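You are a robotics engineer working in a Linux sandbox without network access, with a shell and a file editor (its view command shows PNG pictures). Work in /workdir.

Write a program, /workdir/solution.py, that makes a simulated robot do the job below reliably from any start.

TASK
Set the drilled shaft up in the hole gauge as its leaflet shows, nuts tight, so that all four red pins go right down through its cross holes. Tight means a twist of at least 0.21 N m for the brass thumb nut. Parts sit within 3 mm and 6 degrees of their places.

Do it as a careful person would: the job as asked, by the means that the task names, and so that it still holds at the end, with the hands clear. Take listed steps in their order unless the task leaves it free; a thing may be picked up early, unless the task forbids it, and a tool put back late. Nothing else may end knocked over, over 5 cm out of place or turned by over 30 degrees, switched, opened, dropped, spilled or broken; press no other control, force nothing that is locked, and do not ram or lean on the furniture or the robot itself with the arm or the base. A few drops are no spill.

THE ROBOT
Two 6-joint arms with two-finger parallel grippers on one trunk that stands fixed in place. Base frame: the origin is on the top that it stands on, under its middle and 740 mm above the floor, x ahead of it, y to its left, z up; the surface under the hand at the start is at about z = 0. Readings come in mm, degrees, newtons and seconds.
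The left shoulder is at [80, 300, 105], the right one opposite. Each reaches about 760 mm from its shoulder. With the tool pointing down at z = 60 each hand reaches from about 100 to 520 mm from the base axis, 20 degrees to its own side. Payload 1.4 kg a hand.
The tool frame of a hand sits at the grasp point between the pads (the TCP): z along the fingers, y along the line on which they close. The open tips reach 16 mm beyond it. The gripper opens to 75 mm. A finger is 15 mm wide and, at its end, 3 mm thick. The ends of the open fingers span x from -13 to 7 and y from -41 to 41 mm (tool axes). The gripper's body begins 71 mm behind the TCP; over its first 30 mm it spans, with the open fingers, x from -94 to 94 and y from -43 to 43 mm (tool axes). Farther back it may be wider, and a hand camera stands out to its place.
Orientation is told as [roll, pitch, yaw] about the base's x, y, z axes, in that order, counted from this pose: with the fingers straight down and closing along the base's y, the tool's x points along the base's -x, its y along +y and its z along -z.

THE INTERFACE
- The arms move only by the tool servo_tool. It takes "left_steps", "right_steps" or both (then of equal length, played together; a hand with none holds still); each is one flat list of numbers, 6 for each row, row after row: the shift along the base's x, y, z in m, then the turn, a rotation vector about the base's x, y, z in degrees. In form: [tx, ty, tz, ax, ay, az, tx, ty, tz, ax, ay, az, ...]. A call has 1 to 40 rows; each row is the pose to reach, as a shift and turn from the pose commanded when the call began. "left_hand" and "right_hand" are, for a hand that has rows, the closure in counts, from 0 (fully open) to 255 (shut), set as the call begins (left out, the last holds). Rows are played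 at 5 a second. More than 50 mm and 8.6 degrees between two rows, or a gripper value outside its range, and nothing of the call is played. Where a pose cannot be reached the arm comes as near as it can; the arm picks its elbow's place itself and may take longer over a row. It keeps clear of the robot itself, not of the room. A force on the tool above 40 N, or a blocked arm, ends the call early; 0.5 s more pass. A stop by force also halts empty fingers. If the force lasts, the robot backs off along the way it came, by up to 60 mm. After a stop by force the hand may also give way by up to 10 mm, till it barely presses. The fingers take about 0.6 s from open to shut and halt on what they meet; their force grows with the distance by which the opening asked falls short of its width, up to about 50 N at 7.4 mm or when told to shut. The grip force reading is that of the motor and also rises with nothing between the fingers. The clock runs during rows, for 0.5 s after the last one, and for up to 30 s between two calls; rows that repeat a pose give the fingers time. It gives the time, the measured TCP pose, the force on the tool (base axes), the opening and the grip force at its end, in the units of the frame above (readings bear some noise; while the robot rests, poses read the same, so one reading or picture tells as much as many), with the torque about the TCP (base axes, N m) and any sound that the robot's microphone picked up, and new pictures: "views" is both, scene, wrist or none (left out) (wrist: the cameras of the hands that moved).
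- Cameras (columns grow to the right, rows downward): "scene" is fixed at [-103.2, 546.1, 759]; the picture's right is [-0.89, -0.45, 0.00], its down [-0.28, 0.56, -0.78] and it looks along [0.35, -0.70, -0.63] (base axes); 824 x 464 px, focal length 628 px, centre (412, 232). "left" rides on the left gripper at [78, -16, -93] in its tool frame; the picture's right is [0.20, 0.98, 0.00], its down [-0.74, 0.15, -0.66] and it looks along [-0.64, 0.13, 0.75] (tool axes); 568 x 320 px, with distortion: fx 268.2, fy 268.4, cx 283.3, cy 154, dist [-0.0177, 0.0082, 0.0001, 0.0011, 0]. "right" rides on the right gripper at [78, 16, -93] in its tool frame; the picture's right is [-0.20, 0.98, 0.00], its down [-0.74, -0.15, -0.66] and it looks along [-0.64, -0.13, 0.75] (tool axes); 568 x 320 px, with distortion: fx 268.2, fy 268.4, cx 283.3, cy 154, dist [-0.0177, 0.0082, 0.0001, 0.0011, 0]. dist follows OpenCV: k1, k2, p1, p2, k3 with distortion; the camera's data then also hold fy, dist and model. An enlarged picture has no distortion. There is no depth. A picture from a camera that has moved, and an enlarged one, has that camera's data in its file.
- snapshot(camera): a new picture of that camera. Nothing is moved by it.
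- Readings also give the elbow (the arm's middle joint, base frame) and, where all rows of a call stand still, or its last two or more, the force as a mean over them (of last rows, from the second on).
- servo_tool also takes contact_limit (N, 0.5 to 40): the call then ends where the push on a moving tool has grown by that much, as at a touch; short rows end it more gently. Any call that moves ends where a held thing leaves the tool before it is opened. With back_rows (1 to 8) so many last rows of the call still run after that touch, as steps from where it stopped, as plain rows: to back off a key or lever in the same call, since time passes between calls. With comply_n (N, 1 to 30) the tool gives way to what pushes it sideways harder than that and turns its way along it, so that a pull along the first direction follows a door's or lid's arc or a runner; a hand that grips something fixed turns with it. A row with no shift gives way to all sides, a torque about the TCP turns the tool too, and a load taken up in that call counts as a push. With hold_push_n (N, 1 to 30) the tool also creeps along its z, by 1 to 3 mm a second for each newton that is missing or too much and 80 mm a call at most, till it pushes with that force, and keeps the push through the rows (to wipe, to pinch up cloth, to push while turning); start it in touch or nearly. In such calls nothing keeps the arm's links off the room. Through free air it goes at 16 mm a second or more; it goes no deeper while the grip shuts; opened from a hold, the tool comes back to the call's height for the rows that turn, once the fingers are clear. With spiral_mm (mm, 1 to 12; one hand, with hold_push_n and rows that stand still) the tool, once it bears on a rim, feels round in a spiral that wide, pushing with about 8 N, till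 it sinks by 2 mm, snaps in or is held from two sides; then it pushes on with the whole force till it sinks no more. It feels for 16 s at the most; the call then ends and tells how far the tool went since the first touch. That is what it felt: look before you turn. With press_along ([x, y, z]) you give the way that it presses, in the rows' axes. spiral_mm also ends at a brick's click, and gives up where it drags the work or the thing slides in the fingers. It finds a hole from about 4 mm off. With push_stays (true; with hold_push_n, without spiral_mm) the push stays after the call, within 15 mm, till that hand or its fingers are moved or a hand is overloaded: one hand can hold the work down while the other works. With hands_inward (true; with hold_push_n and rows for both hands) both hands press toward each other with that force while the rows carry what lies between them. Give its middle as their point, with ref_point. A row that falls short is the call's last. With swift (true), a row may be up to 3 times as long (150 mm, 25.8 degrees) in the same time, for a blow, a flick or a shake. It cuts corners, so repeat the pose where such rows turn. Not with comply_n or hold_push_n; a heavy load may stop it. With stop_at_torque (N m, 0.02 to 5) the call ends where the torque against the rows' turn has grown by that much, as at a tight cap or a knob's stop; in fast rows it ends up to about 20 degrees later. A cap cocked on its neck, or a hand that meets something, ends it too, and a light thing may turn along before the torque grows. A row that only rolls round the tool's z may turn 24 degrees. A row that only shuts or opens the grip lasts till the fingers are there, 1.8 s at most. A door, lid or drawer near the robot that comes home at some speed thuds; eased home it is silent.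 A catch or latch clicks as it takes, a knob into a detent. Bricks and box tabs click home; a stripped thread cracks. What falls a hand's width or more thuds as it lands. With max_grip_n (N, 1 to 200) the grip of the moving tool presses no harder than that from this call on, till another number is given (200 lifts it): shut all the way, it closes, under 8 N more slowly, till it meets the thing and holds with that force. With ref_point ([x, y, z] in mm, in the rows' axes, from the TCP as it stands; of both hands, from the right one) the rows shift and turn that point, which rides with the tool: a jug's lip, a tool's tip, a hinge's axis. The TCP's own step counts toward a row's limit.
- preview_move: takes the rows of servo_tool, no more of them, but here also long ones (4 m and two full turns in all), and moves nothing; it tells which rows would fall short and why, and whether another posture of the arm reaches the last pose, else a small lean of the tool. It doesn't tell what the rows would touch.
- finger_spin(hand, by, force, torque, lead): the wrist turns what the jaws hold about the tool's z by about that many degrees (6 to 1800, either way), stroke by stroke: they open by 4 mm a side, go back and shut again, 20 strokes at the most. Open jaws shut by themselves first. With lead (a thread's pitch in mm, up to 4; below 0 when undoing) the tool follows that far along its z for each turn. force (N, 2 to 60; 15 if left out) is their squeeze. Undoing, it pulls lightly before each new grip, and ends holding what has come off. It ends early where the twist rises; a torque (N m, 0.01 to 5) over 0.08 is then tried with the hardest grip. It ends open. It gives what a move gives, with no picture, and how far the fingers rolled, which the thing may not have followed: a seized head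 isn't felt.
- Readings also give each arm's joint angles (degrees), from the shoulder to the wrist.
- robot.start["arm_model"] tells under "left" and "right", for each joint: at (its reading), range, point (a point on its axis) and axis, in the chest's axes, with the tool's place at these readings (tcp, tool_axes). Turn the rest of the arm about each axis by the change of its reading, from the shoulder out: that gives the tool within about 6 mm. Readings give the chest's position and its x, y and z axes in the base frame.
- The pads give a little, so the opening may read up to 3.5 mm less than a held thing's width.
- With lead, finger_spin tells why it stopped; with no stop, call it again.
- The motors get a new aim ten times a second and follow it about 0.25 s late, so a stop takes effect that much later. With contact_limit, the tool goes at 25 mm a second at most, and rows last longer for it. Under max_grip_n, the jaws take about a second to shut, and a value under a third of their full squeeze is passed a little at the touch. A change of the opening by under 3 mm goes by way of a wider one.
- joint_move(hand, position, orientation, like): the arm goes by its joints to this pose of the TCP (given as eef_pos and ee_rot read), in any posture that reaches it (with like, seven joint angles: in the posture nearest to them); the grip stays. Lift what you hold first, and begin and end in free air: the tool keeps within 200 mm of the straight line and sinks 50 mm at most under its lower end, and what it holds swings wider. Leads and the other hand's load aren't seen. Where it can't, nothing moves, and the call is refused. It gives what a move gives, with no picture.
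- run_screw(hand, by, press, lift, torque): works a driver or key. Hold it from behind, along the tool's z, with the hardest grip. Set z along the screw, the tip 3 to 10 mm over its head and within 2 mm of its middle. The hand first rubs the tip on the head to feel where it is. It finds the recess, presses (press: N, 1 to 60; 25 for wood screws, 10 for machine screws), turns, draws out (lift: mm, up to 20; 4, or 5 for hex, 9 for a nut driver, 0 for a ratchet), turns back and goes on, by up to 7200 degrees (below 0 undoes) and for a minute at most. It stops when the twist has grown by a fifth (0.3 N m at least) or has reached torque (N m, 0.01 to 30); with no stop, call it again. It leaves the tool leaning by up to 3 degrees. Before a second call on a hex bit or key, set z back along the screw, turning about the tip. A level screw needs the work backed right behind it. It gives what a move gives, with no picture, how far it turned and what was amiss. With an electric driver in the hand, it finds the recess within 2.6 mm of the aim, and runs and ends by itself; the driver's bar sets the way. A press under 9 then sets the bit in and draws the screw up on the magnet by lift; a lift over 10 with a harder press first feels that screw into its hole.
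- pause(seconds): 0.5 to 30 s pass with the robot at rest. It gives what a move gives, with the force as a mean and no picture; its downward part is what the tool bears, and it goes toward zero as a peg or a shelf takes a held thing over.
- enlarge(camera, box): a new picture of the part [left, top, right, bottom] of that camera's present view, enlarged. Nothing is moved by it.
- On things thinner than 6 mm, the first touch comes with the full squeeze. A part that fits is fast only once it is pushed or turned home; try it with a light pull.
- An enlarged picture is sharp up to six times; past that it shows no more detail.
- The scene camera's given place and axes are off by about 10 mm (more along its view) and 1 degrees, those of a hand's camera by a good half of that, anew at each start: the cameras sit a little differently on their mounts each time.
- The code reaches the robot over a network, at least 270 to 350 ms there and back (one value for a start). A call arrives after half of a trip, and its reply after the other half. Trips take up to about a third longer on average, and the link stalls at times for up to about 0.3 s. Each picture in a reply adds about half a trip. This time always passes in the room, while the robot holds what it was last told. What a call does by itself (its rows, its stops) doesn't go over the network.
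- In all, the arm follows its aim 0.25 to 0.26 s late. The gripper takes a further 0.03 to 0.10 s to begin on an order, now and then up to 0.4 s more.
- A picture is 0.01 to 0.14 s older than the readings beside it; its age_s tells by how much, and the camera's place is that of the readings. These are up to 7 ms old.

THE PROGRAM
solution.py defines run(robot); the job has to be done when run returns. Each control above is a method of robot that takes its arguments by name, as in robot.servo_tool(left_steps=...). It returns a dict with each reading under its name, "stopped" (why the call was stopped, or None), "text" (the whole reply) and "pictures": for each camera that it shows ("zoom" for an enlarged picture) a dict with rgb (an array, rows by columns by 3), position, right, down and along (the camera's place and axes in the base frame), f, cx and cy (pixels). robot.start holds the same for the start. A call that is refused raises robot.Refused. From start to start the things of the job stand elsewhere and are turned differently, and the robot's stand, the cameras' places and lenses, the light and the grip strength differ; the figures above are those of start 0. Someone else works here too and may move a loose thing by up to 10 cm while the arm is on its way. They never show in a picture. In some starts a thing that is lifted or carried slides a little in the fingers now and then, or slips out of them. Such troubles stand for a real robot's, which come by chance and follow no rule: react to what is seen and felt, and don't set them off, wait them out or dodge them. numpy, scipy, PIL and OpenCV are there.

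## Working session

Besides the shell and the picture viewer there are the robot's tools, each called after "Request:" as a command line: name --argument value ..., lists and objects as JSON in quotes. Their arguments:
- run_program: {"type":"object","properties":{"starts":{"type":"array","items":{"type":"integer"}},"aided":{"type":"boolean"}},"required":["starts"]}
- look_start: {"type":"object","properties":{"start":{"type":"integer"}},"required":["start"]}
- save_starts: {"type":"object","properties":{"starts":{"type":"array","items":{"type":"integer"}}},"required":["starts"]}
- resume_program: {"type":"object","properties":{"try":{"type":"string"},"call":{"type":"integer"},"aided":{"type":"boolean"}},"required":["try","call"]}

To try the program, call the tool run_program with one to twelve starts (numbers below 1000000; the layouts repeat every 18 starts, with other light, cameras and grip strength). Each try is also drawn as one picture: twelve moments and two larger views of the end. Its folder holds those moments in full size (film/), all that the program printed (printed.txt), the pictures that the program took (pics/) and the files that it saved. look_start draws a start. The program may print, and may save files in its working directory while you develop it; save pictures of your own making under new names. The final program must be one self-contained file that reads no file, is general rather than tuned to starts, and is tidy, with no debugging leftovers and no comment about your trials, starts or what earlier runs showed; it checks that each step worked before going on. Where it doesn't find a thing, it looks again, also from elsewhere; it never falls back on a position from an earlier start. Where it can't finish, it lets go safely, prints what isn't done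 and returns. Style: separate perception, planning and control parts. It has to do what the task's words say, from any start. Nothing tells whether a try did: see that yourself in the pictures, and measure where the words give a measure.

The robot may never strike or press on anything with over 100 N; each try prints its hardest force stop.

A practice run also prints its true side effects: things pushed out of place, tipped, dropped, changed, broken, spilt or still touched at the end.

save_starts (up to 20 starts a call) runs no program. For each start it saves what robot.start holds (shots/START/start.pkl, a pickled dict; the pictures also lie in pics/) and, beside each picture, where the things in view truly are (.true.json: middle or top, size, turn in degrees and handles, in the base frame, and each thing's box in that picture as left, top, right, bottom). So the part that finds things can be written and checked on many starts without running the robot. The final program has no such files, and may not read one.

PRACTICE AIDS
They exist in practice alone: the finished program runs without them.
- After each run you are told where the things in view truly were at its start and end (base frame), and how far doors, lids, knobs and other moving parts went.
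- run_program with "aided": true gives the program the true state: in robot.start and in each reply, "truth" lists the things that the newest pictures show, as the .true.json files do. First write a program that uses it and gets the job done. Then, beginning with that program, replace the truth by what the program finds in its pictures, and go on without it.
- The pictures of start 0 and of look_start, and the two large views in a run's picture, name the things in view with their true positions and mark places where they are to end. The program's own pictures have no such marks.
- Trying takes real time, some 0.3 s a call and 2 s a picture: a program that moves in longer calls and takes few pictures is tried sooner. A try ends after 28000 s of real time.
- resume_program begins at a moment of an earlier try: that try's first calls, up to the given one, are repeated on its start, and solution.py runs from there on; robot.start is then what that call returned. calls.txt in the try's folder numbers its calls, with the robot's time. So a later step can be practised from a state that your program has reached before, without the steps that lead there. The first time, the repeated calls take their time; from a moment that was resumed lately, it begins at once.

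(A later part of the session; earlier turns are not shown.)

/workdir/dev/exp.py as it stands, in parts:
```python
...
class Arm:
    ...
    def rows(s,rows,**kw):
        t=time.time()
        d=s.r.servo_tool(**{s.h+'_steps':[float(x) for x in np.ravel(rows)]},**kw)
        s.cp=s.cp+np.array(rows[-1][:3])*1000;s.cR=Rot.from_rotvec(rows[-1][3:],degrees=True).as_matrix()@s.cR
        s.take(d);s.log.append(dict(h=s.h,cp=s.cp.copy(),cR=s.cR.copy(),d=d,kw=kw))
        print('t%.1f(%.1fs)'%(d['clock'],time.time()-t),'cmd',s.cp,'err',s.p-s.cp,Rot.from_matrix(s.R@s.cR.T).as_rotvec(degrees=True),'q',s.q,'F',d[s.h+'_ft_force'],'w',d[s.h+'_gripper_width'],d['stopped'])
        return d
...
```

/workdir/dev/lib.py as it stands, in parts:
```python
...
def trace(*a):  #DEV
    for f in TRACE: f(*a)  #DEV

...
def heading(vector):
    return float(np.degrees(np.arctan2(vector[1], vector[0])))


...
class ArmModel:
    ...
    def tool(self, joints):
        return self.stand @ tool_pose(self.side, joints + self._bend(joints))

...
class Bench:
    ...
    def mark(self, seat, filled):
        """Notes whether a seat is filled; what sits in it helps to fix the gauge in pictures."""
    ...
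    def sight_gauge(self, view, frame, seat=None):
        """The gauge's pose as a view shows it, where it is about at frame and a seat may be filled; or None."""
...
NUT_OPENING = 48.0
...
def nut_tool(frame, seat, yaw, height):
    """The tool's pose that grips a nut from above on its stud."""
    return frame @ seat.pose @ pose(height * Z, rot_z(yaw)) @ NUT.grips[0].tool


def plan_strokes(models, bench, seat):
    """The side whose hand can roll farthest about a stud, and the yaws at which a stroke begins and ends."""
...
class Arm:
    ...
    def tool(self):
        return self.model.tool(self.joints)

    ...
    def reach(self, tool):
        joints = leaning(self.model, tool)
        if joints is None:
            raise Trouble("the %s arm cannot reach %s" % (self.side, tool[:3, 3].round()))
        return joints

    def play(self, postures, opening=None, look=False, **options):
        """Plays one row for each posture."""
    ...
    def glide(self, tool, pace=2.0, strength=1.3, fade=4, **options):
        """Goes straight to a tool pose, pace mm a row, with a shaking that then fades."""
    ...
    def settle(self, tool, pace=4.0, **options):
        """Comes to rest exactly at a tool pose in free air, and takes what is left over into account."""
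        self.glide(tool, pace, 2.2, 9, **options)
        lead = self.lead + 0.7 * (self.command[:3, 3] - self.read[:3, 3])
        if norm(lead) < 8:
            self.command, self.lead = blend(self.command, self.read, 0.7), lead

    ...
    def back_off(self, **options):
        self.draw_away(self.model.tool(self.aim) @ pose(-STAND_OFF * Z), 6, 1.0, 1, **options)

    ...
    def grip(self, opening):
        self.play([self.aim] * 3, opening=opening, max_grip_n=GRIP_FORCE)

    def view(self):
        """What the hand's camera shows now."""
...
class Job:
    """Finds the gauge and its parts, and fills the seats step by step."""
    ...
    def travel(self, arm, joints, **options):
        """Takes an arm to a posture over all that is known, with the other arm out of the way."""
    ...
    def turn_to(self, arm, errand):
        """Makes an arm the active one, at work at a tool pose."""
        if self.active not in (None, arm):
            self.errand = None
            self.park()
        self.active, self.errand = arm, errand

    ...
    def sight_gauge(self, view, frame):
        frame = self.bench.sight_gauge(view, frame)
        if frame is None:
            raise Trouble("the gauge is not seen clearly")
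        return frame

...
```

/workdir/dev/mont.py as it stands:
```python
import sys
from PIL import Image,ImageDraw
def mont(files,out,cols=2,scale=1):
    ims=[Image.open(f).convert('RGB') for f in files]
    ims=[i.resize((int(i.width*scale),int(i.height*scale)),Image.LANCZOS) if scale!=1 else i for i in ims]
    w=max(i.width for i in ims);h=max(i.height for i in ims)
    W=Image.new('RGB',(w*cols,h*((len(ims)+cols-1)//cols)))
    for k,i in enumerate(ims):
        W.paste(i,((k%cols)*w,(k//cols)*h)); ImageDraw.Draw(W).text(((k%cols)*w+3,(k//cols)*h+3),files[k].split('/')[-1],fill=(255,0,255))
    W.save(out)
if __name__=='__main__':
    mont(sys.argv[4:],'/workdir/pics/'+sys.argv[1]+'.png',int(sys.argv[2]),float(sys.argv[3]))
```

Request:
run_program --starts '[147,148,149,150,151,152,153,154,155,156,157,158]'

```text
start 147: the program ran to its end; ended at 1483 s after 550 calls; force stops 0; side effects: none; picture: runs/041_start147/film.png
truly, at the start (base frame, mm): vee block middle [158.0, 1.0, 15.0], turned 166.0 degrees; vee block middle [416.0, -62.0, 15.0], turned -116.0 degrees; drilled shaft middle [417.0, 65.0, 21.0], turned -88.0 degrees; gauge bar middle [430.0, -260.0, 6.0], turned -89.0 degrees; check pin middle [169.0, 188.0, 7.0], turned 109.0 degrees; check pin middle [351.0, 185.0, 30.0], turned 77.0 degrees; check pin middle [134.0, 98.0, 7.0], turned -144.0 degrees; check pin middle [322.0, 125.0, 30.0], turned -90.0 degrees; brass thumb nut middle [291.0, -263.0, 8.0], turned -119.0 degrees; brass thumb nut middle [233.0, -336.0, 8.0], turned 22.0 degrees; long pillar middle [382.0, 256.0, 52.0], turned 90.0 degrees; roller shaft middle [382.0, 368.0, 75.0], turned 90.0 degrees; thumb nut middle [322.0, 256.0, 16.0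], turned 90.0 degrees; toothed pulley middle [322.0, 368.0, 15.0], turned 90.0 degrees; kitting board middle [292.0, 312.0, 17.0], turned -90.0 degrees; feed roller middle [262.0, 312.0, 19.0], turned 90.0 degrees
truly, at the end (base frame, mm): vee block middle [287.0, 1.0, 33.0], turned -90.0 degrees; gauge bar middle [287.0, -60.0, 59.0], turned -90.0 degrees; check pin middle [286.0, -47.0, 60.0], turned 80.0 degrees; check pin middle [287.0, -21.0, 60.0], turned 138.0 degrees; brass thumb nut middle [286.0, 41.0, 73.0], turned -86.0 degrees; short sleeve middle [262.0, 368.0, 23.0], turned 90.0 degrees; roller shaft middle [382.0, 368.0, 75.0], turned 90.0 degrees; feed unit base middle [261.0, 510.0, 63.0], turned -90.0 degrees; toothed pulley middle [322.0, 368.0, 15.0], turned 90.0 degrees; bronze bush middle [202.0, 368.0, 17.0], turned 90.0 degrees; feed roller middle [262.0, 312.0, 19.0], turned 90.0 degrees; top plate middle [381.0, 510.0, 5.0], turned -90.0 degrees; kitting board middle [292.0, 312.0, 17.0], turned -90.0 degrees; feed roller middle [202.0, 312.0, 19.0], turned 90.0 degrees; thumb nut middle [322.0, 256.0, 16.0], turned 90.0 degrees; long pillar middle [382.0, 256.0, 52.0], turned 90.0 degrees
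The shaft is set up, with all four pins down.

start 148: the program ran to its end; ended at 1489 s after 559 calls; force stops 0; side effects: none; picture: runs/041_start148/film.png
truly, at the start (base frame, mm): vee block middle [239.0, -249.0, 15.0], turned -15.0 degrees; drilled shaft middle [427.0, 65.0, 21.0], turned -90.0 degrees; gauge bar middle [427.0, -190.0, 6.0], turned -90.0 degrees; check pin middle [117.0, 136.0, 7.0], turned -96.0 degrees; check pin middle [369.0, 157.0, 30.0], turned 81.0 degrees; check pin middle [319.0, 120.0, 30.0], turned 81.0 degrees; check pin middle [363.0, 114.0, 30.0], turned 81.0 degrees; brass thumb nut middle [348.0, -259.0, 8.0], turned 134.0 degrees; brass thumb nut middle [284.0, -318.0, 8.0], turned -166.0 degrees; long pillar middle [382.0, 256.0, 52.0], turned 90.0 degrees; roller shaft middle [382.0, 368.0, 75.0], turned 90.0 degrees; thumb nut middle [322.0, 256.0, 16.0], turned 90.0 degrees; toothed pulley middle [322.0, 368.0, 15.0], turned 90.0 degrees; kitting board middle [292.0, 312.0, 17.0], turned -90.0 degrees; feed roller middle [262.0, 312.0, 19.0], turned 90.0 degrees; short sleeve middle [262.0, 368.0, 23.0], turned 90.0 degrees
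truly, at the end (base frame, mm): vee block middle [286.0, 1.0, 33.0], turned 90.0 degrees; vee block middle [286.0, -121.0, 33.0], turned 90.0 degrees; gauge bar middle [286.0, -60.0, 59.0], turned -90.0 degrees; check pin middle [286.0, -47.0, 60.0], turned 106.0 degrees; check pin middle [286.0, -21.0, 60.0], turned -173.0 degrees; check pin middle [286.0, -73.0, 60.0], turned 63.0 degrees; check pin middle [286.0, -99.0, 60.0], turned 48.0 degrees; brass thumb nut middle [286.0, -161.0, 73.0], turned 179.0 degrees; brass thumb nut middle [286.0, 41.0, 73.0], turned -116.0 degrees; feed unit base middle [261.0, 510.0, 63.0], turned -90.0 degrees; roller shaft middle [382.0, 368.0, 75.0], turned 90.0 degrees; short sleeve middle [262.0, 368.0, 23.0], turned 90.0 degrees; toothed pulley middle [322.0, 368.0, 15.0], turned 90.0 degrees; bronze bush middle [202.0, 368.0, 17.0], turned 90.0 degrees; top plate middle [381.0, 510.0, 5.0], turned -90.0 degrees; feed roller middle [262.0, 312.0, 19.0], turned 90.0 degrees
The shaft is set up, with all four pins down.

start 149: the program ran to its end; ended at 1710 s after 621 calls; force stops 0; side effects: none; picture: runs/041_start149/film.png
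truly, at the start (base frame, mm): vee block middle [150.0, -221.0, 15.0], turned -21.0 degrees; vee block middle [298.0, -381.0, 15.0], turned 49.0 degrees; drilled shaft middle [384.0, 157.0, 21.0], turned -102.0 degrees; gauge bar middle [401.0, -139.0, 6.0], turned -89.0 degrees; check pin middle [98.0, 176.0, 7.0], turned -25.0 degrees; check pin middle [316.0, 233.0, 7.0], turned 163.0 degrees; check pin middle [239.0, 168.0, 30.0], turned 90.0 degrees; check pin middle [300.0, 145.0, 7.0], turned -45.0 degrees; brass thumb nut middle [333.0, -119.0, 8.0], turned -18.0 degrees; brass thumb nut middle [294.0, -242.0, 8.0], turned -18.0 degrees; long pillar middle [332.0, 306.0, 52.0], turned 90.0 degrees; roller shaft middle [332.0, 418.0, 75.0], turned 90.0 degrees; thumb nut middle [272.0, 306.0, 16.0], turned 90.0 degrees; single shaft rest middle [384.0, 157.0, 12.0], turned -102.0 degrees; pin holder middle [261.0, 190.0, 18.0], turned -90.0 degrees; kitting board middle [242.0, 362.0, 17.0], turned -90.0 degrees
truly, at the end (base frame, mm): vee block middle [236.0, 51.0, 33.0], turned -90.0 degrees; vee block middle [236.0, -71.0, 33.0], turned 90.0 degrees; gauge bar middle [236.0, -10.0, 59.0], turned -90.0 degrees; check pin middle [236.0, 3.0, 60.0], turned 46.0 degrees; check pin middle [236.0, -23.0, 60.0], turned -143.0 degrees; check pin middle [236.0, 29.0, 60.0], turned 42.0 degrees; check pin middle [236.0, -49.0, 60.0], turned -105.0 degrees; brass thumb nut middle [237.0, -111.0, 73.0], turned 2.0 degrees; brass thumb nut middle [236.0, 91.0, 73.0], turned 12.0 degrees; roller shaft middle [332.0, 418.0, 75.0], turned 90.0 degrees; short sleeve middle [212.0, 418.0, 23.0], turned 90.0 degrees; kitting board middle [242.0, 362.0, 17.0], turned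 -90.0 degrees; long pillar middle [332.0, 306.0, 52.0], turned 90.0 degrees; feed unit base middle [211.0, 560.0, 63.0], turned -90.0 degrees; top plate middle [331.0, 560.0, 5.0], turned -90.0 degrees; thumb nut middle [272.0, 306.0, 16.0], turned 90.0 degrees
Trying again: the right arm was stopped in row 9 (right hand): the held thing left the tool; the commanded pose is now the measured one
The shaft is set up, with all four pins down.

start 150: the program ran to its end; ended at 1586 s after 576 calls; force stops 0; side effects: none; picture: runs/041_start150/film.png
truly, at the start (base frame, mm): vee block middle [397.0, -338.0, 15.0], turned -69.0 degrees; vee block middle [242.0, -255.0, 15.0], turned -19.0 degrees; drilled shaft middle [415.0, 55.0, 21.0], turned -88.0 degrees; gauge bar middle [420.0, -175.0, 6.0], turned -90.0 degrees; check pin middle [127.0, 123.0, 7.0], turned -32.0 degrees; check pin middle [333.0, 162.0, 30.0], turned 90.0 degrees; check pin middle [289.0, 118.0, 30.0], turned 90.0 degrees; check pin middle [341.0, 88.0, 7.0], turned -78.0 degrees; brass thumb nut middle [368.0, -131.0, 8.0], turned 124.0 degrees; brass thumb nut middle [357.0, -231.0, 8.0], turned 162.0 degrees; long pillar middle [381.0, 256.0, 52.0], turned 90.0 degrees; roller shaft middle [381.0, 368.0, 75.0], turned 90.0 degrees; toothed pulley middle [321.0, 368.0, 15.0], turned 90.0 degrees; kitting board middle [291.0, 312.0, 17.0], turned -90.0 degrees; feed roller middle [261.0, 312.0, 19.0], turned 90.0 degrees; short sleeve middle [261.0, 368.0, 23.0], turned 90.0 degrees
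truly, at the end (base frame, mm): vee block middle [286.0, 1.0, 33.0], turned 90.0 degrees; vee block middle [287.0, -121.0, 33.0], turned 90.0 degrees; gauge bar middle [286.0, -60.0, 59.0], turned -90.0 degrees; check pin middle [287.0, -73.0, 60.0], turned 78.0 degrees; check pin middle [287.0, -21.0, 60.0], turned 26.0 degrees; check pin middle [287.0, -46.0, 60.0], turned 30.0 degrees; check pin middle [287.0, -99.0, 60.0], turned 119.0 degrees; brass thumb nut middle [287.0, -161.0, 73.0], turned 143.0 degrees; brass thumb nut middle [286.0, 41.0, 73.0], turned -164.0 degrees; roller shaft middle [381.0, 368.0, 75.0], turned 90.0 degrees; short sleeve middle [261.0, 368.0, 23.0], turned 90.0 degrees; feed unit base middle [261.0, 510.0, 63.0], turned -90.0 degrees; toothed pulley middle [321.0, 368.0, 15.0], turned 90.0 degrees; feed roller middle [261.0, 312.0, 19.0], turned 90.0 degrees; top plate middle [381.0, 510.0, 5.0], turned -90.0 degrees; kitting board middle [291.0, 312.0, 17.0], turned -90.0 degrees
The shaft is set up, with all four pins down.

start 151: the program ran to its end; ended at 1423 s after 541 calls; force stops 0; side effects: none; picture: runs/041_start151/film.png
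truly, at the start (base frame, mm): vee block middle [149.0, -5.0, 15.0], turned 3.0 degrees; vee block middle [342.0, -423.0, 15.0], turned -33.0 degrees; drilled shaft middle [439.0, 120.0, 21.0], turned -85.0 degrees; gauge bar middle [427.0, -182.0, 6.0], turned 102.0 degrees; check pin middle [183.0, 211.0, 30.0], turned 90.0 degrees; check pin middle [237.0, 181.0, 30.0], turned 82.0 degrees; check pin middle [178.0, 126.0, 30.0], turned 159.0 degrees; check pin middle [351.0, 143.0, 7.0], turned 31.0 degrees; brass thumb nut middle [300.0, -261.0, 8.0], turned 61.0 degrees; brass thumb nut middle [236.0, -337.0, 8.0], turned 77.0 degrees; long pillar middle [381.0, 256.0, 52.0], turned 90.0 degrees; roller shaft middle [382.0, 368.0, 75.0], turned 90.0 degrees; thumb nut middle [321.0, 256.0, 16.0], turned 90.0 degrees; toothed pulley middle [321.0, 368.0, 15.0], turned 90.0 degrees; kitting board middle [291.0, 312.0, 17.0], turned -90.0 degrees; feed roller middle [261.0, 312.0, 19.0], turned 90.0 degrees
truly, at the end (base frame, mm): vee block middle [287.0, -121.0, 33.0], turned 90.0 degrees; vee block middle [287.0, 1.0, 33.0], turned 90.0 degrees; gauge bar middle [286.0, -60.0, 59.0], turned 90.0 degrees; check pin middle [287.0, -99.0, 60.0], turned -12.0 degrees; check pin middle [286.0, -21.0, 60.0], turned 172.0 degrees; check pin middle [286.0, -72.0, 60.0], turned -174.0 degrees; check pin middle [287.0, -47.0, 60.0], turned 91.0 degrees; brass thumb nut middle [287.0, 41.0, 73.0], turned 92.0 degrees; brass thumb nut middle [286.0, -161.0, 73.0], turned 109.0 degrees; feed unit base middle [261.0, 510.0, 63.0], turned -90.0 degrees; short sleeve middle [261.0, 368.0, 23.0], turned 90.0 degrees; roller shaft middle [382.0, 368.0, 75.0], turned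 90.0 degrees; toothed pulley middle [321.0, 368.0, 15.0], turned 90.0 degrees; bronze bush middle [201.0, 368.0, 17.0], turned 90.0 degrees; top plate middle [381.0, 510.0, 5.0], turned -90.0 degrees; feed roller middle [261.0, 312.0, 19.0], turned 90.0 degrees
The shaft is set up, with all four pins down.

start 152: the program ran to its end; ended at 1581 s after 562 calls; force stops 0; side effects: none; picture: runs/041_start152/film.png
truly, at the start (base frame, mm): vee block middle [70.0, -491.0, 15.0], turned -106.0 degrees; vee block middle [192.0, -320.0, 15.0], turned 53.0 degrees; drilled shaft middle [431.0, -205.0, 21.0], turned -91.0 degrees; gauge bar middle [428.0, -544.0, 6.0], turned -83.0 degrees; check pin middle [136.0, -129.0, 7.0], turned 179.0 degrees; check pin middle [379.0, -205.0, 7.0], turned -21.0 degrees; brass thumb nut middle [357.0, -594.0, 8.0], turned 170.0 degrees; brass thumb nut middle [333.0, -655.0, 8.0], turned -130.0 degrees; roller shaft middle [382.0, 352.0, 75.0], turned 90.0 degrees; toothed pulley middle [322.0, 352.0, 15.0], turned 90.0 degrees; top plate middle [382.0, 210.0, 5.0], turned -90.0 degrees; single shaft rest middle [431.0, -205.0, 12.0], turned -90.0 degrees; hole gauge base middle [287.0, -360.0, 39.0], turned -90.0 degrees; short sleeve middle [262.0, 352.0, 23.0], turned 90.0 degrees; pin holder middle [338.0, -169.0, 18.0], turned -97.0 degrees; long pillar middle [382.0, 464.0, 52.0], turned 90.0 degrees
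truly, at the end (base frame, mm): vee block middle [287.0, -299.0, 33.0], turned -90.0 degrees; vee block middle [287.0, -421.0, 33.0], turned -90.0 degrees; drilled shaft middle [287.0, -361.0, 44.0], turned 90.0 degrees; gauge bar middle [287.0, -360.0, 59.0], turned -90.0 degrees; check pin middle [287.0, -399.0, 60.0], turned 119.0 degrees; check pin middle [287.0, -374.0, 60.0], turned -38.0 degrees; check pin middle [286.0, -322.0, 60.0], turned -23.0 degrees; check pin middle [287.0, -348.0, 60.0], turned -168.0 degrees; brass thumb nut middle [287.0, -259.0, 73.0], turned -109.0 degrees; brass thumb nut middle [287.0, -461.0, 73.0], turned -173.0 degrees; feed roller middle [262.0, 408.0, 19.0], turned 90.0 degrees; thumb nut middle [322.0, 464.0, 16.0], turned 90.0 degrees; long pillar middle [382.0, 464.0, 52.0], turned 90.0 degrees; kitting board middle [292.0, 408.0, 17.0], turned -90.0 degrees; feed roller middle [202.0, 408.0, 19.0], turned 90.0 degrees; short sleeve middle [262.0, 352.0, 23.0], turned 90.0 degrees
Trying again: the right arm was stopped in row 9 (right hand): the held thing left the tool; the commanded pose is now the measured one
The shaft is set up, with all four pins down.

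start 153: the program ran to its end; ended at 1541 s after 569 calls; force stops 0; side effects: none; picture: runs/041_start153/film.png
truly, at the start (base frame, mm): vee block middle [279.0, -271.0, 15.0], turned 31.0 degrees; vee block middle [160.0, -16.0, 15.0], turned 128.0 degrees; drilled shaft middle [399.0, 41.0, 21.0], turned -69.0 degrees; gauge bar middle [428.0, -210.0, 6.0], turned -90.0 degrees; check pin middle [151.0, 128.0, 7.0], turned 80.0 degrees; check pin middle [249.0, 144.0, 30.0], turned 89.0 degrees; check pin middle [204.0, 101.0, 30.0], turned 89.0 degrees; check pin middle [248.0, 100.0, 30.0], turned 89.0 degrees; brass thumb nut middle [361.0, -262.0, 8.0], turned 161.0 degrees; brass thumb nut middle [245.0, -389.0, 8.0], turned 60.0 degrees; long pillar middle [381.0, 256.0, 52.0], turned 90.0 degrees; roller shaft middle [381.0, 368.0, 75.0], turned 90.0 degrees; toothed pulley middle [321.0, 368.0, 15.0], turned 90.0 degrees; kitting board middle [291.0, 312.0, 17.0], turned -90.0 degrees; feed roller middle [261.0, 312.0, 19.0], turned 90.0 degrees; short sleeve middle [261.0, 368.0, 23.0], turned 90.0 degrees
truly, at the end (base frame, mm): vee block middle [287.0, -121.0, 33.0], turned -90.0 degrees; vee block middle [287.0, 1.0, 33.0], turned 90.0 degrees; drilled shaft middle [287.0, -60.0, 44.0], turned -90.0 degrees; gauge bar middle [287.0, -60.0, 59.0], turned -90.0 degrees; check pin middle [287.0, -99.0, 60.0], turned -88.0 degrees; check pin middle [287.0, -21.0, 60.0], turned 44.0 degrees; check pin middle [287.0, -73.0, 60.0], turned -130.0 degrees; check pin middle [287.0, -47.0, 60.0], turned 21.0 degrees; brass thumb nut middle [287.0, 41.0, 73.0], turned -156.0 degrees; brass thumb nut middle [287.0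, -161.0, 73.0], turned 122.0 degrees; feed unit base middle [262.0, 510.0, 63.0], turned -90.0 degrees; roller shaft middle [381.0, 368.0, 75.0], turned 90.0 degrees; short sleeve middle [261.0, 368.0, 23.0], turned 90.0 degrees; toothed pulley middle [321.0, 368.0, 15.0], turned 90.0 degrees; bronze bush middle [201.0, 368.0, 17.0], turned 90.0 degrees; top plate middle [382.0, 510.0, 5.0], turned -90.0 degrees
Trying again: the right arm was stopped in row 9 (right hand): the held thing left the tool; the commanded pose is now the measured one
Trying again: the right arm was stopped in row 8 (right hand): the held thing left the tool; the commanded pose is now the measured one
The shaft is set up, with all four pins down.

start 154: the program ran to its end; ended at 1554 s after 581 calls; force stops 0; side effects: none; picture: runs/041_start154/film.png
truly, at the start (base frame, mm): vee block middle [185.0, -234.0, 15.0], turned 62.0 degrees; vee block middle [279.0, -306.0, 15.0], turned -49.0 degrees; drilled shaft middle [415.0, 121.0, 21.0], turned -85.0 degrees; gauge bar middle [422.0, -131.0, 6.0], turned -96.0 degrees; check pin middle [117.0, 87.0, 7.0], turned -150.0 degrees; check pin middle [361.0, 234.0, 7.0], turned -172.0 degrees; check pin middle [280.0, 191.0, 30.0], turned 86.0 degrees; check pin middle [324.0, 188.0, 30.0], turned 86.0 degrees; brass thumb nut middle [268.0, -202.0, 8.0], turned -88.0 degrees; brass thumb nut middle [342.0, -257.0, 8.0], turned 89.0 degrees; long pillar middle [382.0, 306.0, 52.0], turned 90.0 degrees; thumb nut middle [322.0, 306.0, 16.0], turned 90.0 degrees; roller shaft middle [382.0, 418.0, 75.0], turned 90.0 degrees; pin holder middle [304.0, 211.0, 18.0], turned -94.0 degrees; kitting board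 middle [292.0, 362.0, 17.0], turned -90.0 degrees; toothed pulley middle [322.0, 418.0, 15.0], turned 90.0 degrees
truly, at the end (base frame, mm): vee block middle [288.0, -74.0, 33.0], turned 91.0 degrees; vee block middle [287.0, 48.0, 33.0], turned 91.0 degrees; gauge bar middle [287.0, -14.0, 59.0], turned -90.0 degrees; check pin middle [287.0, -26.0, 60.0], turned 89.0 degrees; check pin middle [288.0, -53.0, 60.0], turned 75.0 degrees; check pin middle [287.0, 25.0, 60.0], turned 26.0 degrees; check pin middle [287.0, -1.0, 60.0], turned -4.0 degrees; brass thumb nut middle [288.0, -114.0, 73.0], turned -56.0 degrees; brass thumb nut middle [286.0, 87.0, 73.0], turned 130.0 degrees; roller shaft middle [382.0, 418.0, 75.0], turned 90.0 degrees; short sleeve middle [262.0, 418.0, 23.0], turned 90.0 degrees; toothed pulley middle [322.0, 418.0, 15.0], turned 90.0 degrees; bronze bush middle [202.0, 418.0, 17.0], turned 90.0 degrees; feed roller middle [262.0, 362.0, 19.0], turned 90.0 degrees; kitting board middle [292.0, 362.0, 17.0], turned -90.0 degrees; feed unit base middle [261.0, 560.0, 63.0], turned -90.0 degrees
The shaft is set up, with all four pins down.

start 155: the program ran to its end; ended at 1839 s after 629 calls; force stops 0; side effects: none; picture: runs/041_start155/film.png
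truly, at the start (base frame, mm): vee block middle [159.0, -168.0, 15.0], turned -79.0 degrees; vee block middle [193.0, -325.0, 15.0], turned 65.0 degrees; drilled shaft middle [450.0, 94.0, 21.0], turned -89.0 degrees; gauge bar middle [434.0, -146.0, 6.0], turned 80.0 degrees; check pin middle [279.0, 176.0, 30.0], turned 63.0 degrees; check pin middle [318.0, 156.0, 30.0], turned 63.0 degrees; check pin middle [259.0, 137.0, 30.0], turned 63.0 degrees; check pin middle [383.0, 51.0, 7.0], turned 51.0 degrees; brass thumb nut middle [240.0, -221.0, 8.0], turned 164.0 degrees; brass thumb nut middle [310.0, -228.0, 8.0], turned 129.0 degrees; long pillar middle [382.0, 256.0, 52.0], turned 90.0 degrees; roller shaft middle [382.0, 368.0, 75.0], turned 90.0 degrees; toothed pulley middle [322.0, 368.0, 15.0], turned 90.0 degrees; kitting board middle [292.0, 312.0, 17.0], turned -90.0 degrees; pin holder middle [288.0, 147.0, 18.0], turned -117.0 degrees; single shaft rest middle [450.0, 94.0, 12.0], turned -89.0 degrees
truly, at the end (base frame, mm): vee block middle [287.0, -121.0, 33.0], turned -90.0 degrees; vee block middle [287.0, 1.0, 33.0], turned 90.0 degrees; gauge bar middle [287.0, -60.0, 59.0], turned 90.0 degrees; check pin middle [287.0, -99.0, 60.0], turned -131.0 degrees; check pin middle [287.0, -21.0, 60.0], turned -128.0 degrees; check pin middle [287.0, -73.0, 60.0], turned 86.0 degrees; check pin middle [287.0, -47.0, 60.0], turned 104.0 degrees; brass thumb nut middle [287.0, -161.0, 73.0], turned -90.0 degrees; brass thumb nut middle [286.0, 41.0, 73.0], turned -151.0 degrees; roller shaft middle [382.0, 368.0, 75.0], turned 90.0 degrees; kitting board middle [292.0, 312.0, 17.0], turned -90.0 degrees; feed roller leaflet middle [570.0,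 510.0, 133.0], turned -90.0 degrees; navy work shirt middle [111.0, -686.0, 18.0]; pin holder middle [288.0, 147.0, 18.0], turned -117.0 degrees; hole gauge base middle [286.0, -60.0, 39.0], turned -90.0 degrees; single shaft rest middle [450.0, 94.0, 12.0], turned -90.0 degrees
The shaft is set up, with all four pins down.

start 156: the program ran to its end; ended at 1388 s after 561 calls; force stops 0; side effects: none; picture: runs/041_start156/film.png
truly, at the start (base frame, mm): vee block middle [189.0, -52.0, 15.0], turned -35.0 degrees; drilled shaft middle [427.0, 120.0, 21.0], turned -91.0 degrees; gauge bar middle [421.0, -112.0, 6.0], turned -88.0 degrees; check pin middle [161.0, 227.0, 7.0], turned -25.0 degrees; check pin middle [352.0, 238.0, 30.0], turned 90.0 degrees; check pin middle [307.0, 194.0, 30.0], turned 90.0 degrees; check pin middle [359.0, 156.0, 7.0], turned -87.0 degrees; brass thumb nut middle [350.0, -234.0, 8.0], turned 46.0 degrees; brass thumb nut middle [335.0, -170.0, 8.0], turned -95.0 degrees; long pillar middle [382.0, 306.0, 52.0], turned 90.0 degrees; thumb nut middle [322.0, 306.0, 16.0], turned 90.0 degrees; roller shaft middle [382.0, 418.0, 75.0], turned 90.0 degrees; pin holder middle [330.0, 216.0, 18.0], turned -90.0 degrees; kitting board middle [292.0, 362.0, 17.0], turned -90.0 degrees; toothed pulley middle [322.0, 418.0, 15.0], turned 90.0 degrees; feed roller middle [262.0, 362.0, 19.0], turned 90.0 degrees
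truly, at the end (base frame, mm): vee block middle [287.0, -71.0, 33.0], turned -90.0 degrees; vee block middle [287.0, 51.0, 33.0], turned 90.0 degrees; gauge bar middle [287.0, -10.0, 59.0], turned -90.0 degrees; check pin middle [287.0, 3.0, 60.0], turned 13.0 degrees; check pin middle [287.0, 29.0, 60.0], turned 14.0 degrees; check pin middle [287.0, -23.0, 60.0], turned 19.0 degrees; brass thumb nut middle [287.0, 91.0, 73.0], turned -57.0 degrees; roller shaft middle [382.0, 418.0, 75.0], turned 90.0 degrees; short sleeve middle [262.0, 418.0, 23.0], turned 90.0 degrees; toothed pulley middle [322.0, 418.0, 15.0], turned 90.0 degrees; bronze bush middle [202.0, 418.0, 17.0], turned 90.0 degrees; feed roller middle [262.0, 362.0, 19.0], turned 90.0 degrees; kitting board middle [292.0, 362.0, 17.0], turned -90.0 degrees; feed roller middle [202.0, 362.0, 19.0], turned 90.0 degrees; feed unit base middle [262.0, 560.0, 63.0], turned -90.0 degrees; thumb nut middle [322.0, 306.0, 16.0], turned 90.0 degrees
Trying again: the thumb nut is not seen between the fingers
The shaft is set up, with all four pins down.

start 157: the program ran to its end; ended at 1390 s after 522 calls; force stops 0; side effects: none; picture: runs/041_start157/film.png
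truly, at the start (base frame, mm): vee block middle [95.0, -25.0, 15.0], turned 60.0 degrees; vee block middle [157.0, -149.0, 15.0], turned -89.0 degrees; drilled shaft middle [432.0, 100.0, 21.0], turned -95.0 degrees; gauge bar middle [424.0, -193.0, 6.0], turned -93.0 degrees; check pin middle [224.0, 113.0, 7.0], turned -86.0 degrees; check pin middle [355.0, 192.0, 30.0], turned 96.0 degrees; check pin middle [316.0, 144.0, 30.0], turned 96.0 degrees; check pin middle [359.0, 148.0, 30.0], turned 96.0 degrees; brass thumb nut middle [254.0, -249.0, 8.0], turned -116.0 degrees; brass thumb nut middle [325.0, -288.0, 8.0], turned 12.0 degrees; long pillar middle [382.0, 256.0, 52.0], turned 90.0 degrees; roller shaft middle [382.0, 368.0, 75.0], turned 90.0 degrees; thumb nut middle [322.0, 256.0, 16.0], turned 90.0 degrees; toothed pulley middle [322.0, 368.0, 15.0], turned 90.0 degrees; kitting board middle [292.0, 312.0, 17.0], turned -90.0 degrees; feed roller middle [262.0, 312.0, 19.0], turned 90.0 degrees
truly, at the end (base frame, mm): vee block middle [287.0, -121.0, 33.0], turned 90.0 degrees; vee block middle [287.0, 1.0, 33.0], turned -90.0 degrees; gauge bar middle [287.0, -60.0, 59.0], turned -90.0 degrees; check pin middle [287.0, -99.0, 60.0], turned 90.0 degrees; check pin middle [287.0, -47.0, 60.0], turned -54.0 degrees; check pin middle [287.0, -73.0, 60.0], turned -85.0 degrees; check pin middle [287.0, -21.0, 60.0], turned 156.0 degrees; brass thumb nut middle [287.0, -161.0, 73.0], turned -75.0 degrees; brass thumb nut middle [287.0, 41.0, 73.0], turned 63.0 degrees; feed unit base middle [261.0, 510.0, 63.0], turned -90.0 degrees; roller shaft middle [382.0, 368.0, 75.0], turned 90.0 degrees; short sleeve middle [262.0, 368.0, 23.0], turned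 90.0 degrees; toothed pulley middle [322.0, 368.0, 15.0], turned 90.0 degrees; bronze bush middle [202.0, 368.0, 17.0], turned 90.0 degrees; top plate middle [381.0, 510.0, 5.0], turned -90.0 degrees; feed roller middle [262.0, 312.0, 19.0], turned 90.0 degrees
The shaft is set up, with all four pins down.

start 158: the program ran to its end; ended at 1603 s after 573 calls; force stops 0; side effects: none; picture: runs/041_start158/film.png
truly, at the start (base frame, mm): vee block middle [223.0, -275.0, 15.0], turned -134.0 degrees; vee block middle [288.0, -250.0, 15.0], turned 134.0 degrees; drilled shaft middle [427.0, 65.0, 21.0], turned -90.0 degrees; gauge bar middle [426.0, -209.0, 6.0], turned -92.0 degrees; check pin middle [154.0, 176.0, 7.0], turned -142.0 degrees; check pin middle [356.0, 183.0, 30.0], turned 97.0 degrees; check pin middle [317.0, 134.0, 30.0], turned 97.0 degrees; check pin middle [360.0, 118.0, 30.0], turned -61.0 degrees; brass thumb nut middle [368.0, -256.0, 8.0], turned -61.0 degrees; brass thumb nut middle [337.0, -345.0, 8.0], turned 13.0 degrees; long pillar middle [382.0, 256.0, 52.0], turned 90.0 degrees; roller shaft middle [382.0, 368.0, 75.0], turned 90.0 degrees; thumb nut middle [322.0, 256.0, 16.0], turned 90.0 degrees; toothed pulley middle [322.0, 368.0, 15.0], turned 90.0 degrees; kitting board middle [292.0, 312.0, 17.0], turned -90.0 degrees; feed roller middle [262.0, 312.0, 19.0], turned 90.0 degrees
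truly, at the end (base frame, mm): vee block middle [287.0, -121.0, 33.0], turned -90.0 degrees; vee block middle [287.0, 1.0, 33.0], turned -90.0 degrees; gauge bar middle [287.0, -60.0, 59.0], turned -90.0 degrees; check pin middle [287.0, -73.0, 60.0], turned 84.0 degrees; check pin middle [287.0, -47.0, 60.0], turned 127.0 degrees; check pin middle [287.0, -21.0, 60.0], turned 37.0 degrees; check pin middle [287.0, -99.0, 60.0], turned -120.0 degrees; brass thumb nut middle [287.0, -161.0, 73.0], turned -18.0 degrees; brass thumb nut middle [287.0, 41.0, 73.0], turned 65.0 degrees; roller shaft middle [382.0, 368.0, 75.0], turned 90.0 degrees; short sleeve middle [262.0, 368.0, 23.0], turned 90.0 degrees; feed unit base middle [261.0, 510.0, 63.0], turned -90.0 degrees; toothed pulley middle [322.0, 368.0, 15.0], turned 90.0 degrees; bronze bush middle [202.0, 368.0, 17.0], turned 90.0 degrees; feed roller middle [262.0, 312.0, 19.0], turned 90.0 degrees; top plate middle [381.0, 510.0, 5.0], turned -90.0 degrees
The shaft is set up, with all four pins down.
```

```bash
cd /workdir; ls runs/041_start147 runs/041_start147/film; ls runs/041_start147/pics | tail -24; ls runs/041_start156/pics | tail -20
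```

```text
runs/041_start147:
calls.txt
film
film.png
pics
printed.txt
solution.py

runs/041_start147/film:
00_0s.png
01_45s.png
02_100s.png
03_146s.png
04_235s.png
05_330s.png
06_514s.png
07_713s.png
08_884s.png
09_1037s.png
10_1283s.png
11_1483s.png
597_right.json
597_right.png
598_zoom.json
598_zoom.png
601_right.json
601_right.png
602_zoom.json
602_zoom.png
603_right.json
603_right.png
604_zoom.json
604_zoom.png
605_right.json
605_right.png
606_zoom.json
606_zoom.png
607_right.json
607_right.png
608_zoom.json
608_zoom.png
609_right.json
609_right.png
610_zoom.json
610_zoom.png
610_left.json
610_left.png
611_zoom.json
611_zoom.png
612_left.json
612_left.png
613_zoom.json
613_zoom.png
614_left.json
614_left.png
615_zoom.json
615_zoom.png
616_left.json
616_left.png
617_zoom.json
617_zoom.png
618_left.json
618_left.png
619_zoom.json
619_zoom.png
```

View /workdir/runs/041_start147/film.png

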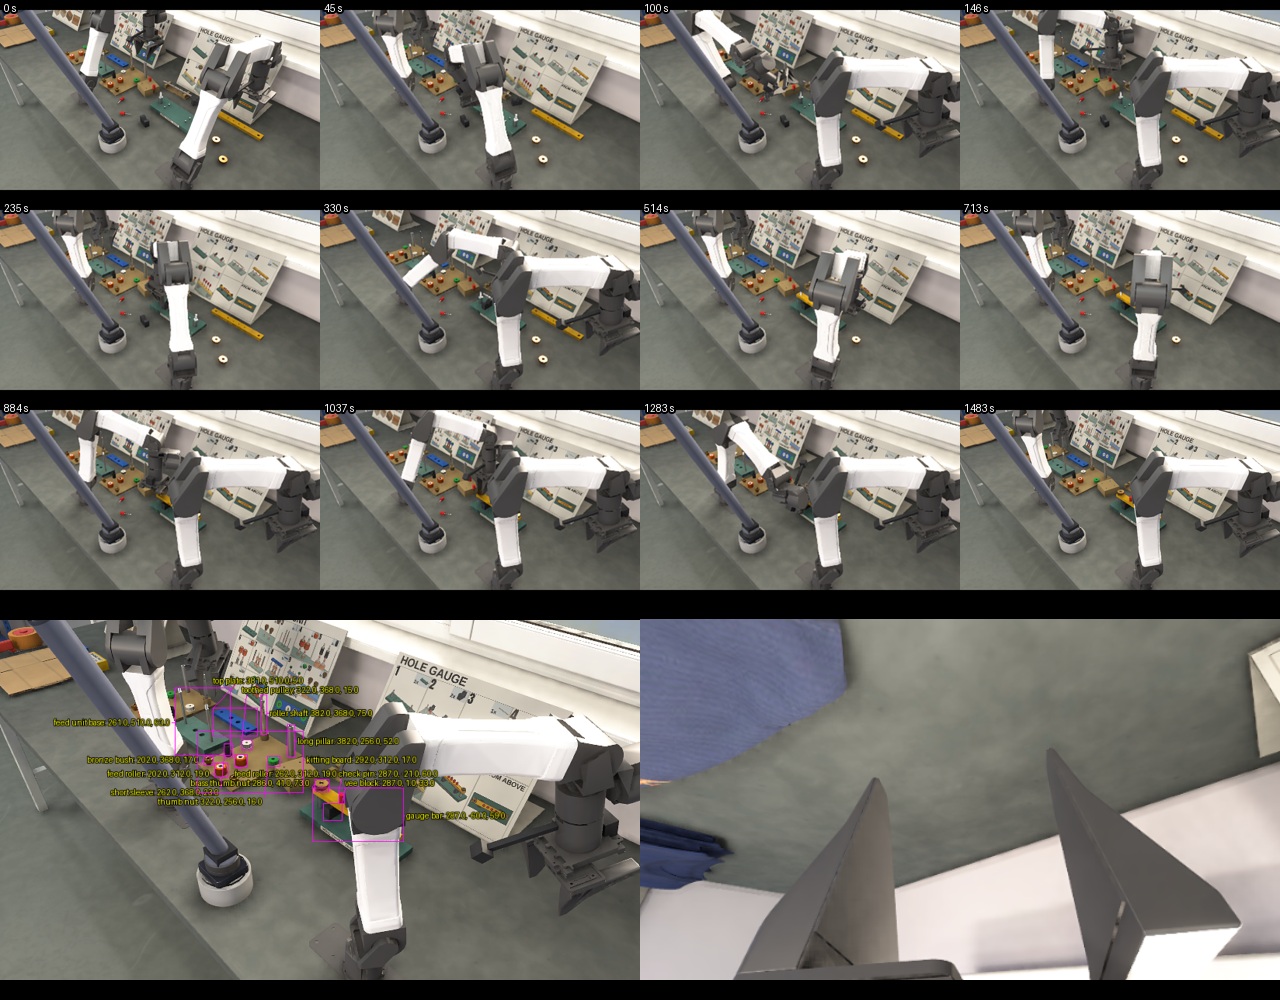

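```bash
cd /workdir/dev; R=/workdir/runs; python3 mont.py a 2 1.3 $R/041_start147/pics/605_right.png $R/041_start147/pics/609_right.png $R/041_start147/pics/610_zoom.png $R/041_start156/pics/614_left.png $R/041_start156/pics/618_left.png $R/041_start156/pics/619_zoom.png
```

```text
(no output)
```

View /workdir/pics/a.png

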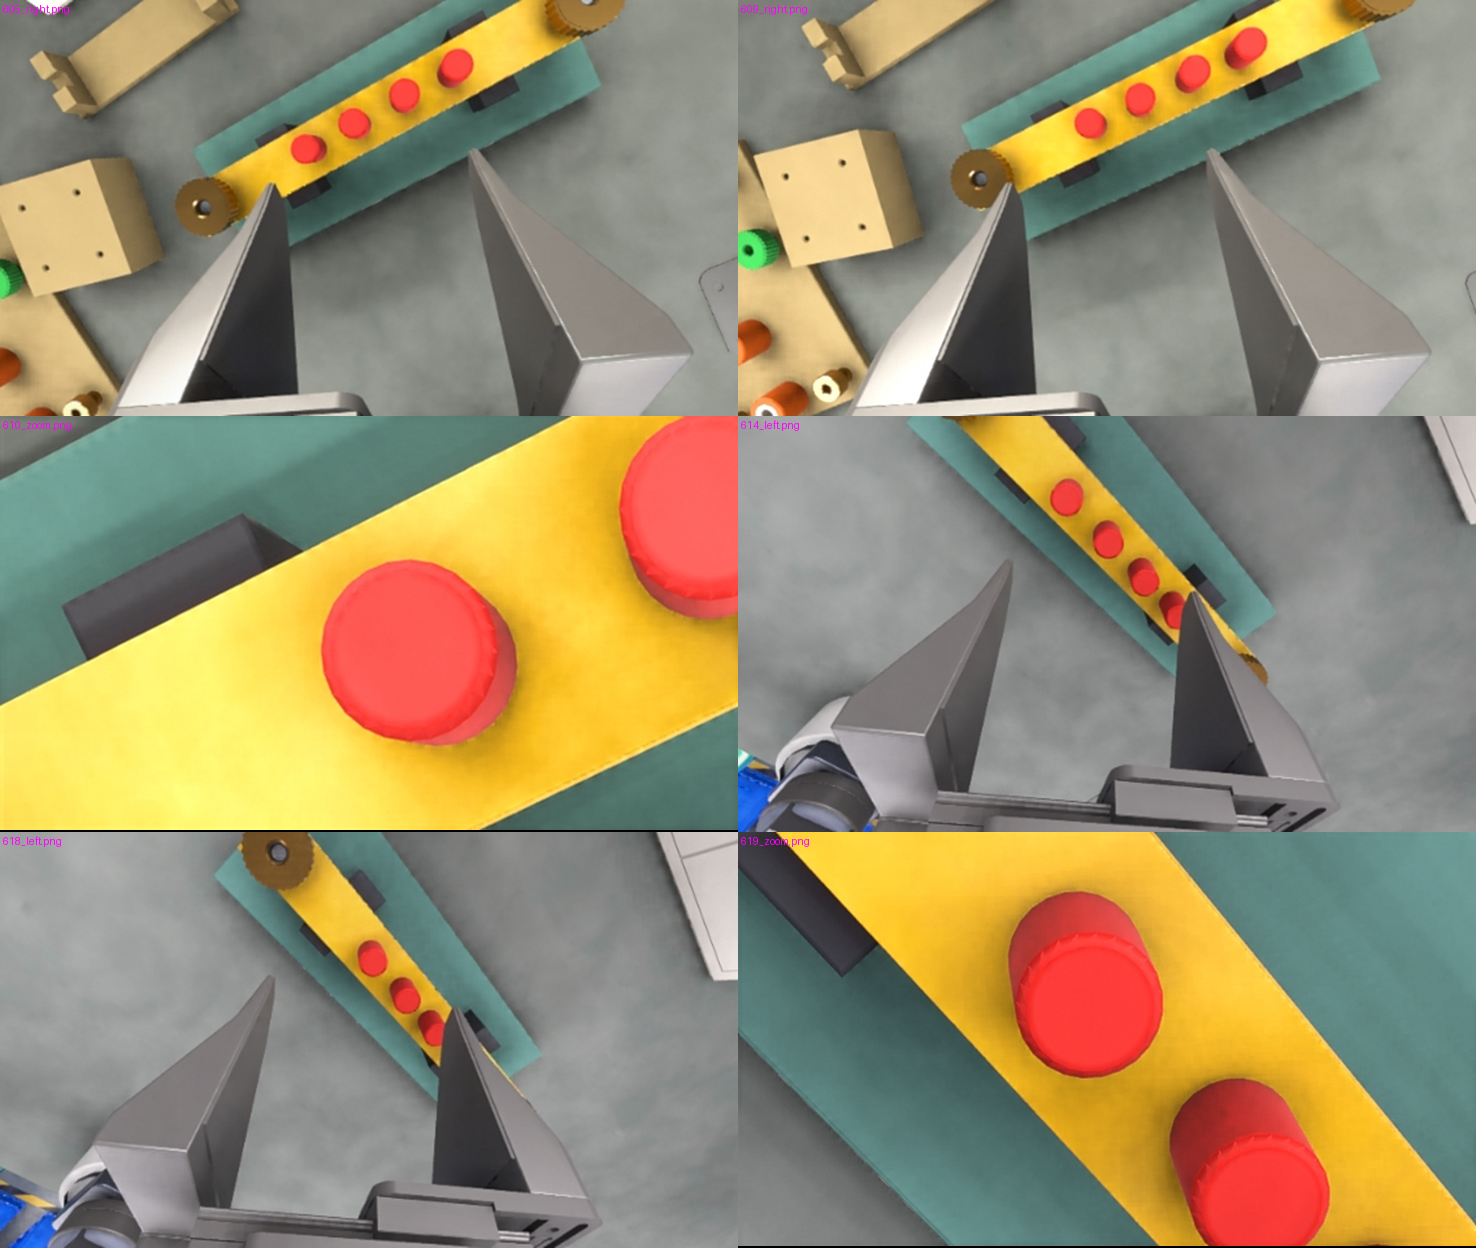

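```bash
cd /workdir/dev; sed -n 300,304p ../runs/041_start147/calls.txt | cut -c1-250; head -c 700 e5.py; echo ----; head -c 900 e6.py; echo ----; grep -l -iE "loosen|undo" *.py; for r in ../runs/03[348]_*; do echo $r $(grep -E " twist " $r/log.txt | python3 -c "
import sys,re
print([l.split('] [')[2].split(',')[2].strip(' ]') for l in sys.stdin][-40:])" | tr -d "' "); done | cut -c1-260 | head -14
```

```text
300 777.0 s enlarge
301 780.5 s servo_tool
302 780.9 s enlarge
303 786.8 s servo_tool
304 789.7 s servo_tool
from harness import *
import harness
def exp(job):
    b=job.bench
    def drag(thing,width,top,press,shift):
        kind=thing.kind
        best=None
        for side,model in job.models.items():
            for yaw in ((0,180) if kind is not NUT else range(0,360,30)):
                ax=thing.pose[:3,2] if kind is PIN else thing.pose[:3,0]
                R=rot_z(heading(ax)+yaw)@DOWN
                c=thing.heart.copy();c[2]=top
                tool=pose(c-R@np.array([2,0,16.]),R)
                j=model.joints(tool,5)
                if j is not None and model.joints(shifted(tool,30*Z),3) is not None:
                    cost=abs(j[5])+abs(j[0])
                    if best is None or co----
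import harness,glob
from lib import *
F=sorted(glob.glob('/workdir/runs/036_start137/state_*.pkl'),key=lambda f:int(f.split('_')[-1][:-4]))[-1]
def after_slip(job):
    b=job.bench;arm=job.arms['right'];job.active=arm;arm.resume();arm.grip(30);arm.back_off()
    t=min(b.spares(NUT),key=lambda t:t.pose[0,3]);b.lose(t,t.middle,True);job.assemble()
def unaware(job):
    b=job.bench;arm=job.arms['right'];job.active=arm;arm.resume();arm.grip(30);arm.back_off()
    b.loose.remove(max(b.spares(NUT),key=lambda t:t.pose[0,3]));NUT.count=1;job.assemble()
def crooked(job):
    b=job.bench;job.active=None
    for arm in job.arms.values(): arm.command=tool_pose(arm.side,PARK)
    t=min(b.spares(NUT),key=lambda t:t.pose[0,3]);t.pose=b.frame@shifted(SEATS[5].pose,8*Z);job.assemble()
run1,run2,run3=(harness.resume(F,f) for f in(after_slip,unaware,crooked))
----
final.py
final_035.py
final_041.py
harness.py
lib.py
../runs/033_start102 [0.15,0.27,0.32,0.4,0.43,0.53,0.15,0.27,0.34,0.37,0.38,0.5]
../runs/033_start103 [0.13,0.21,0.33,0.33,0.37,0.47,0.5]
../runs/033_start104 [0.16,0.22,0.35,0.3,0.36,0.43,0.51,0.23,0.29,0.31,0.4,0.42,0.41]
../runs/033_start105 [0.16,0.28,0.29,0.4,0.43,0.33,0.3,0.44,0.18,0.25,0.29,0.33,0.43,0.59]
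../runs/033_start106 [0.16,0.24,0.31,0.36,0.46,0.43,0.21,0.29,0.24,0.31,0.44,0.47]
../runs/033_start107 [0.14,0.25,0.29,0.33,0.41,0.51,0.12,0.23,0.28,0.34,0.38,0.43,0.48]
../runs/033_start108 [0.2,0.3,0.3,0.39,0.41,0.43,0.17,0.29,0.34,0.37,0.46,0.64]
../runs/033_start109 [0.17,0.34,0.4,0.42,0.47,0.16,0.16,0.28,0.25,0.37,0.42,0.46]
../runs/033_start110 [0.18,0.28,0.31,0.38,0.4,0.51,0.16,0.36,0.32,0.38,0.48]
../runs/033_start111 [0.15,0.33,0.34,0.35,0.28,0.34,0.42,0.52,0.1,0.22,0.24,0.26,0.3,0.5,0.53]
../runs/033_start112 [0.13,0.19,0.36,0.36,0.44,0.43,0.16,0.34,0.35,0.38,0.46,0.56]
../runs/033_start78 [0.21,0.27,0.31,0.38,0.4,0.49,0.19,0.24,0.33,0.35,0.44,0.5]
../runs/034_start113 [0.11,0.21,0.31,0.24,0.37,0.43,0.36,0.42,0.14,0.29,0.33,0.38,0.44,0.48]
../runs/034_start114 [0.2,0.27,0.4,0.35,0.46,0.1,0.29,0.33,0.33,0.38,0.43,0.46]Traceback (most recent call last):
  File "<string>", line 3, in <module>
    print([l.split('] [')[2].split(',')[2].strip(' ]') for l in sys.stdin][-40:])
           ~~~~~~~~~~~~~~^^^
IndexError: list index out of range
```

```bash
cd /workdir/dev; cat > e7.py <<'E'
import harness,lib
from lib import *
tighten=lib.Job.tighten
def tested(job,seat,nut):
    tighten(job,seat,nut)
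    b=job.bench;side,first,last=plan_strokes(job.models,b.__class__(b.frame),seat);arm=job.arms[side];y0=(first+last)/2-30
    b.mark(seat,False);frame=b.frame
    job.turn_to(arm,nut_tool(frame,seat,y0,0))
    job.travel(arm,arm.reach(nut_tool(frame,seat,y0,40)),opening=NUT_OPENING,look=True);frame=job.sight_gauge(arm.view(),frame)
    arm.settle(nut_tool(frame,seat,y0,18))
    for _ in range(2):
        arm.glide(nut_tool(frame,seat,y0,0),3,1.8,5,look=True);frame=job.sight_gauge(arm.view(),frame)
    arm.grip(0);h0=heading(arm.tool[:3,0]);rows=[]
    for yaw in np.arange(y0,y0+70,1.5)[1:]:
        arm.play([arm.reach(nut_tool(frame,seat,yaw,-.5))]*3)
        rows.append((round((heading(arm.tool[:3,0])-h0+180)%360-180),-arm.reply[side+'_moment'][2]))
    trace('undo',rows);t=np.array(rows)[:,1];m=np.convolve(t,np.ones(3)/3,'valid')
    print('undo peak %.2f, mean of 3 %.2f, free %.2f'%(t.max(),m.max(),t[-12:].mean()))
    arm.grip(NUT_OPENING);arm.back_off();raise RuntimeError('dev stop')
lib.Job.tighten=tested
run=harness.run
E
printf "import sys\nsys.path.insert(0,'/workdir/dev')\nfrom e7 import run\n" > /workdir/solution.py; cd ..; python3 -c "import solution"
```

```text
(no output)
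```

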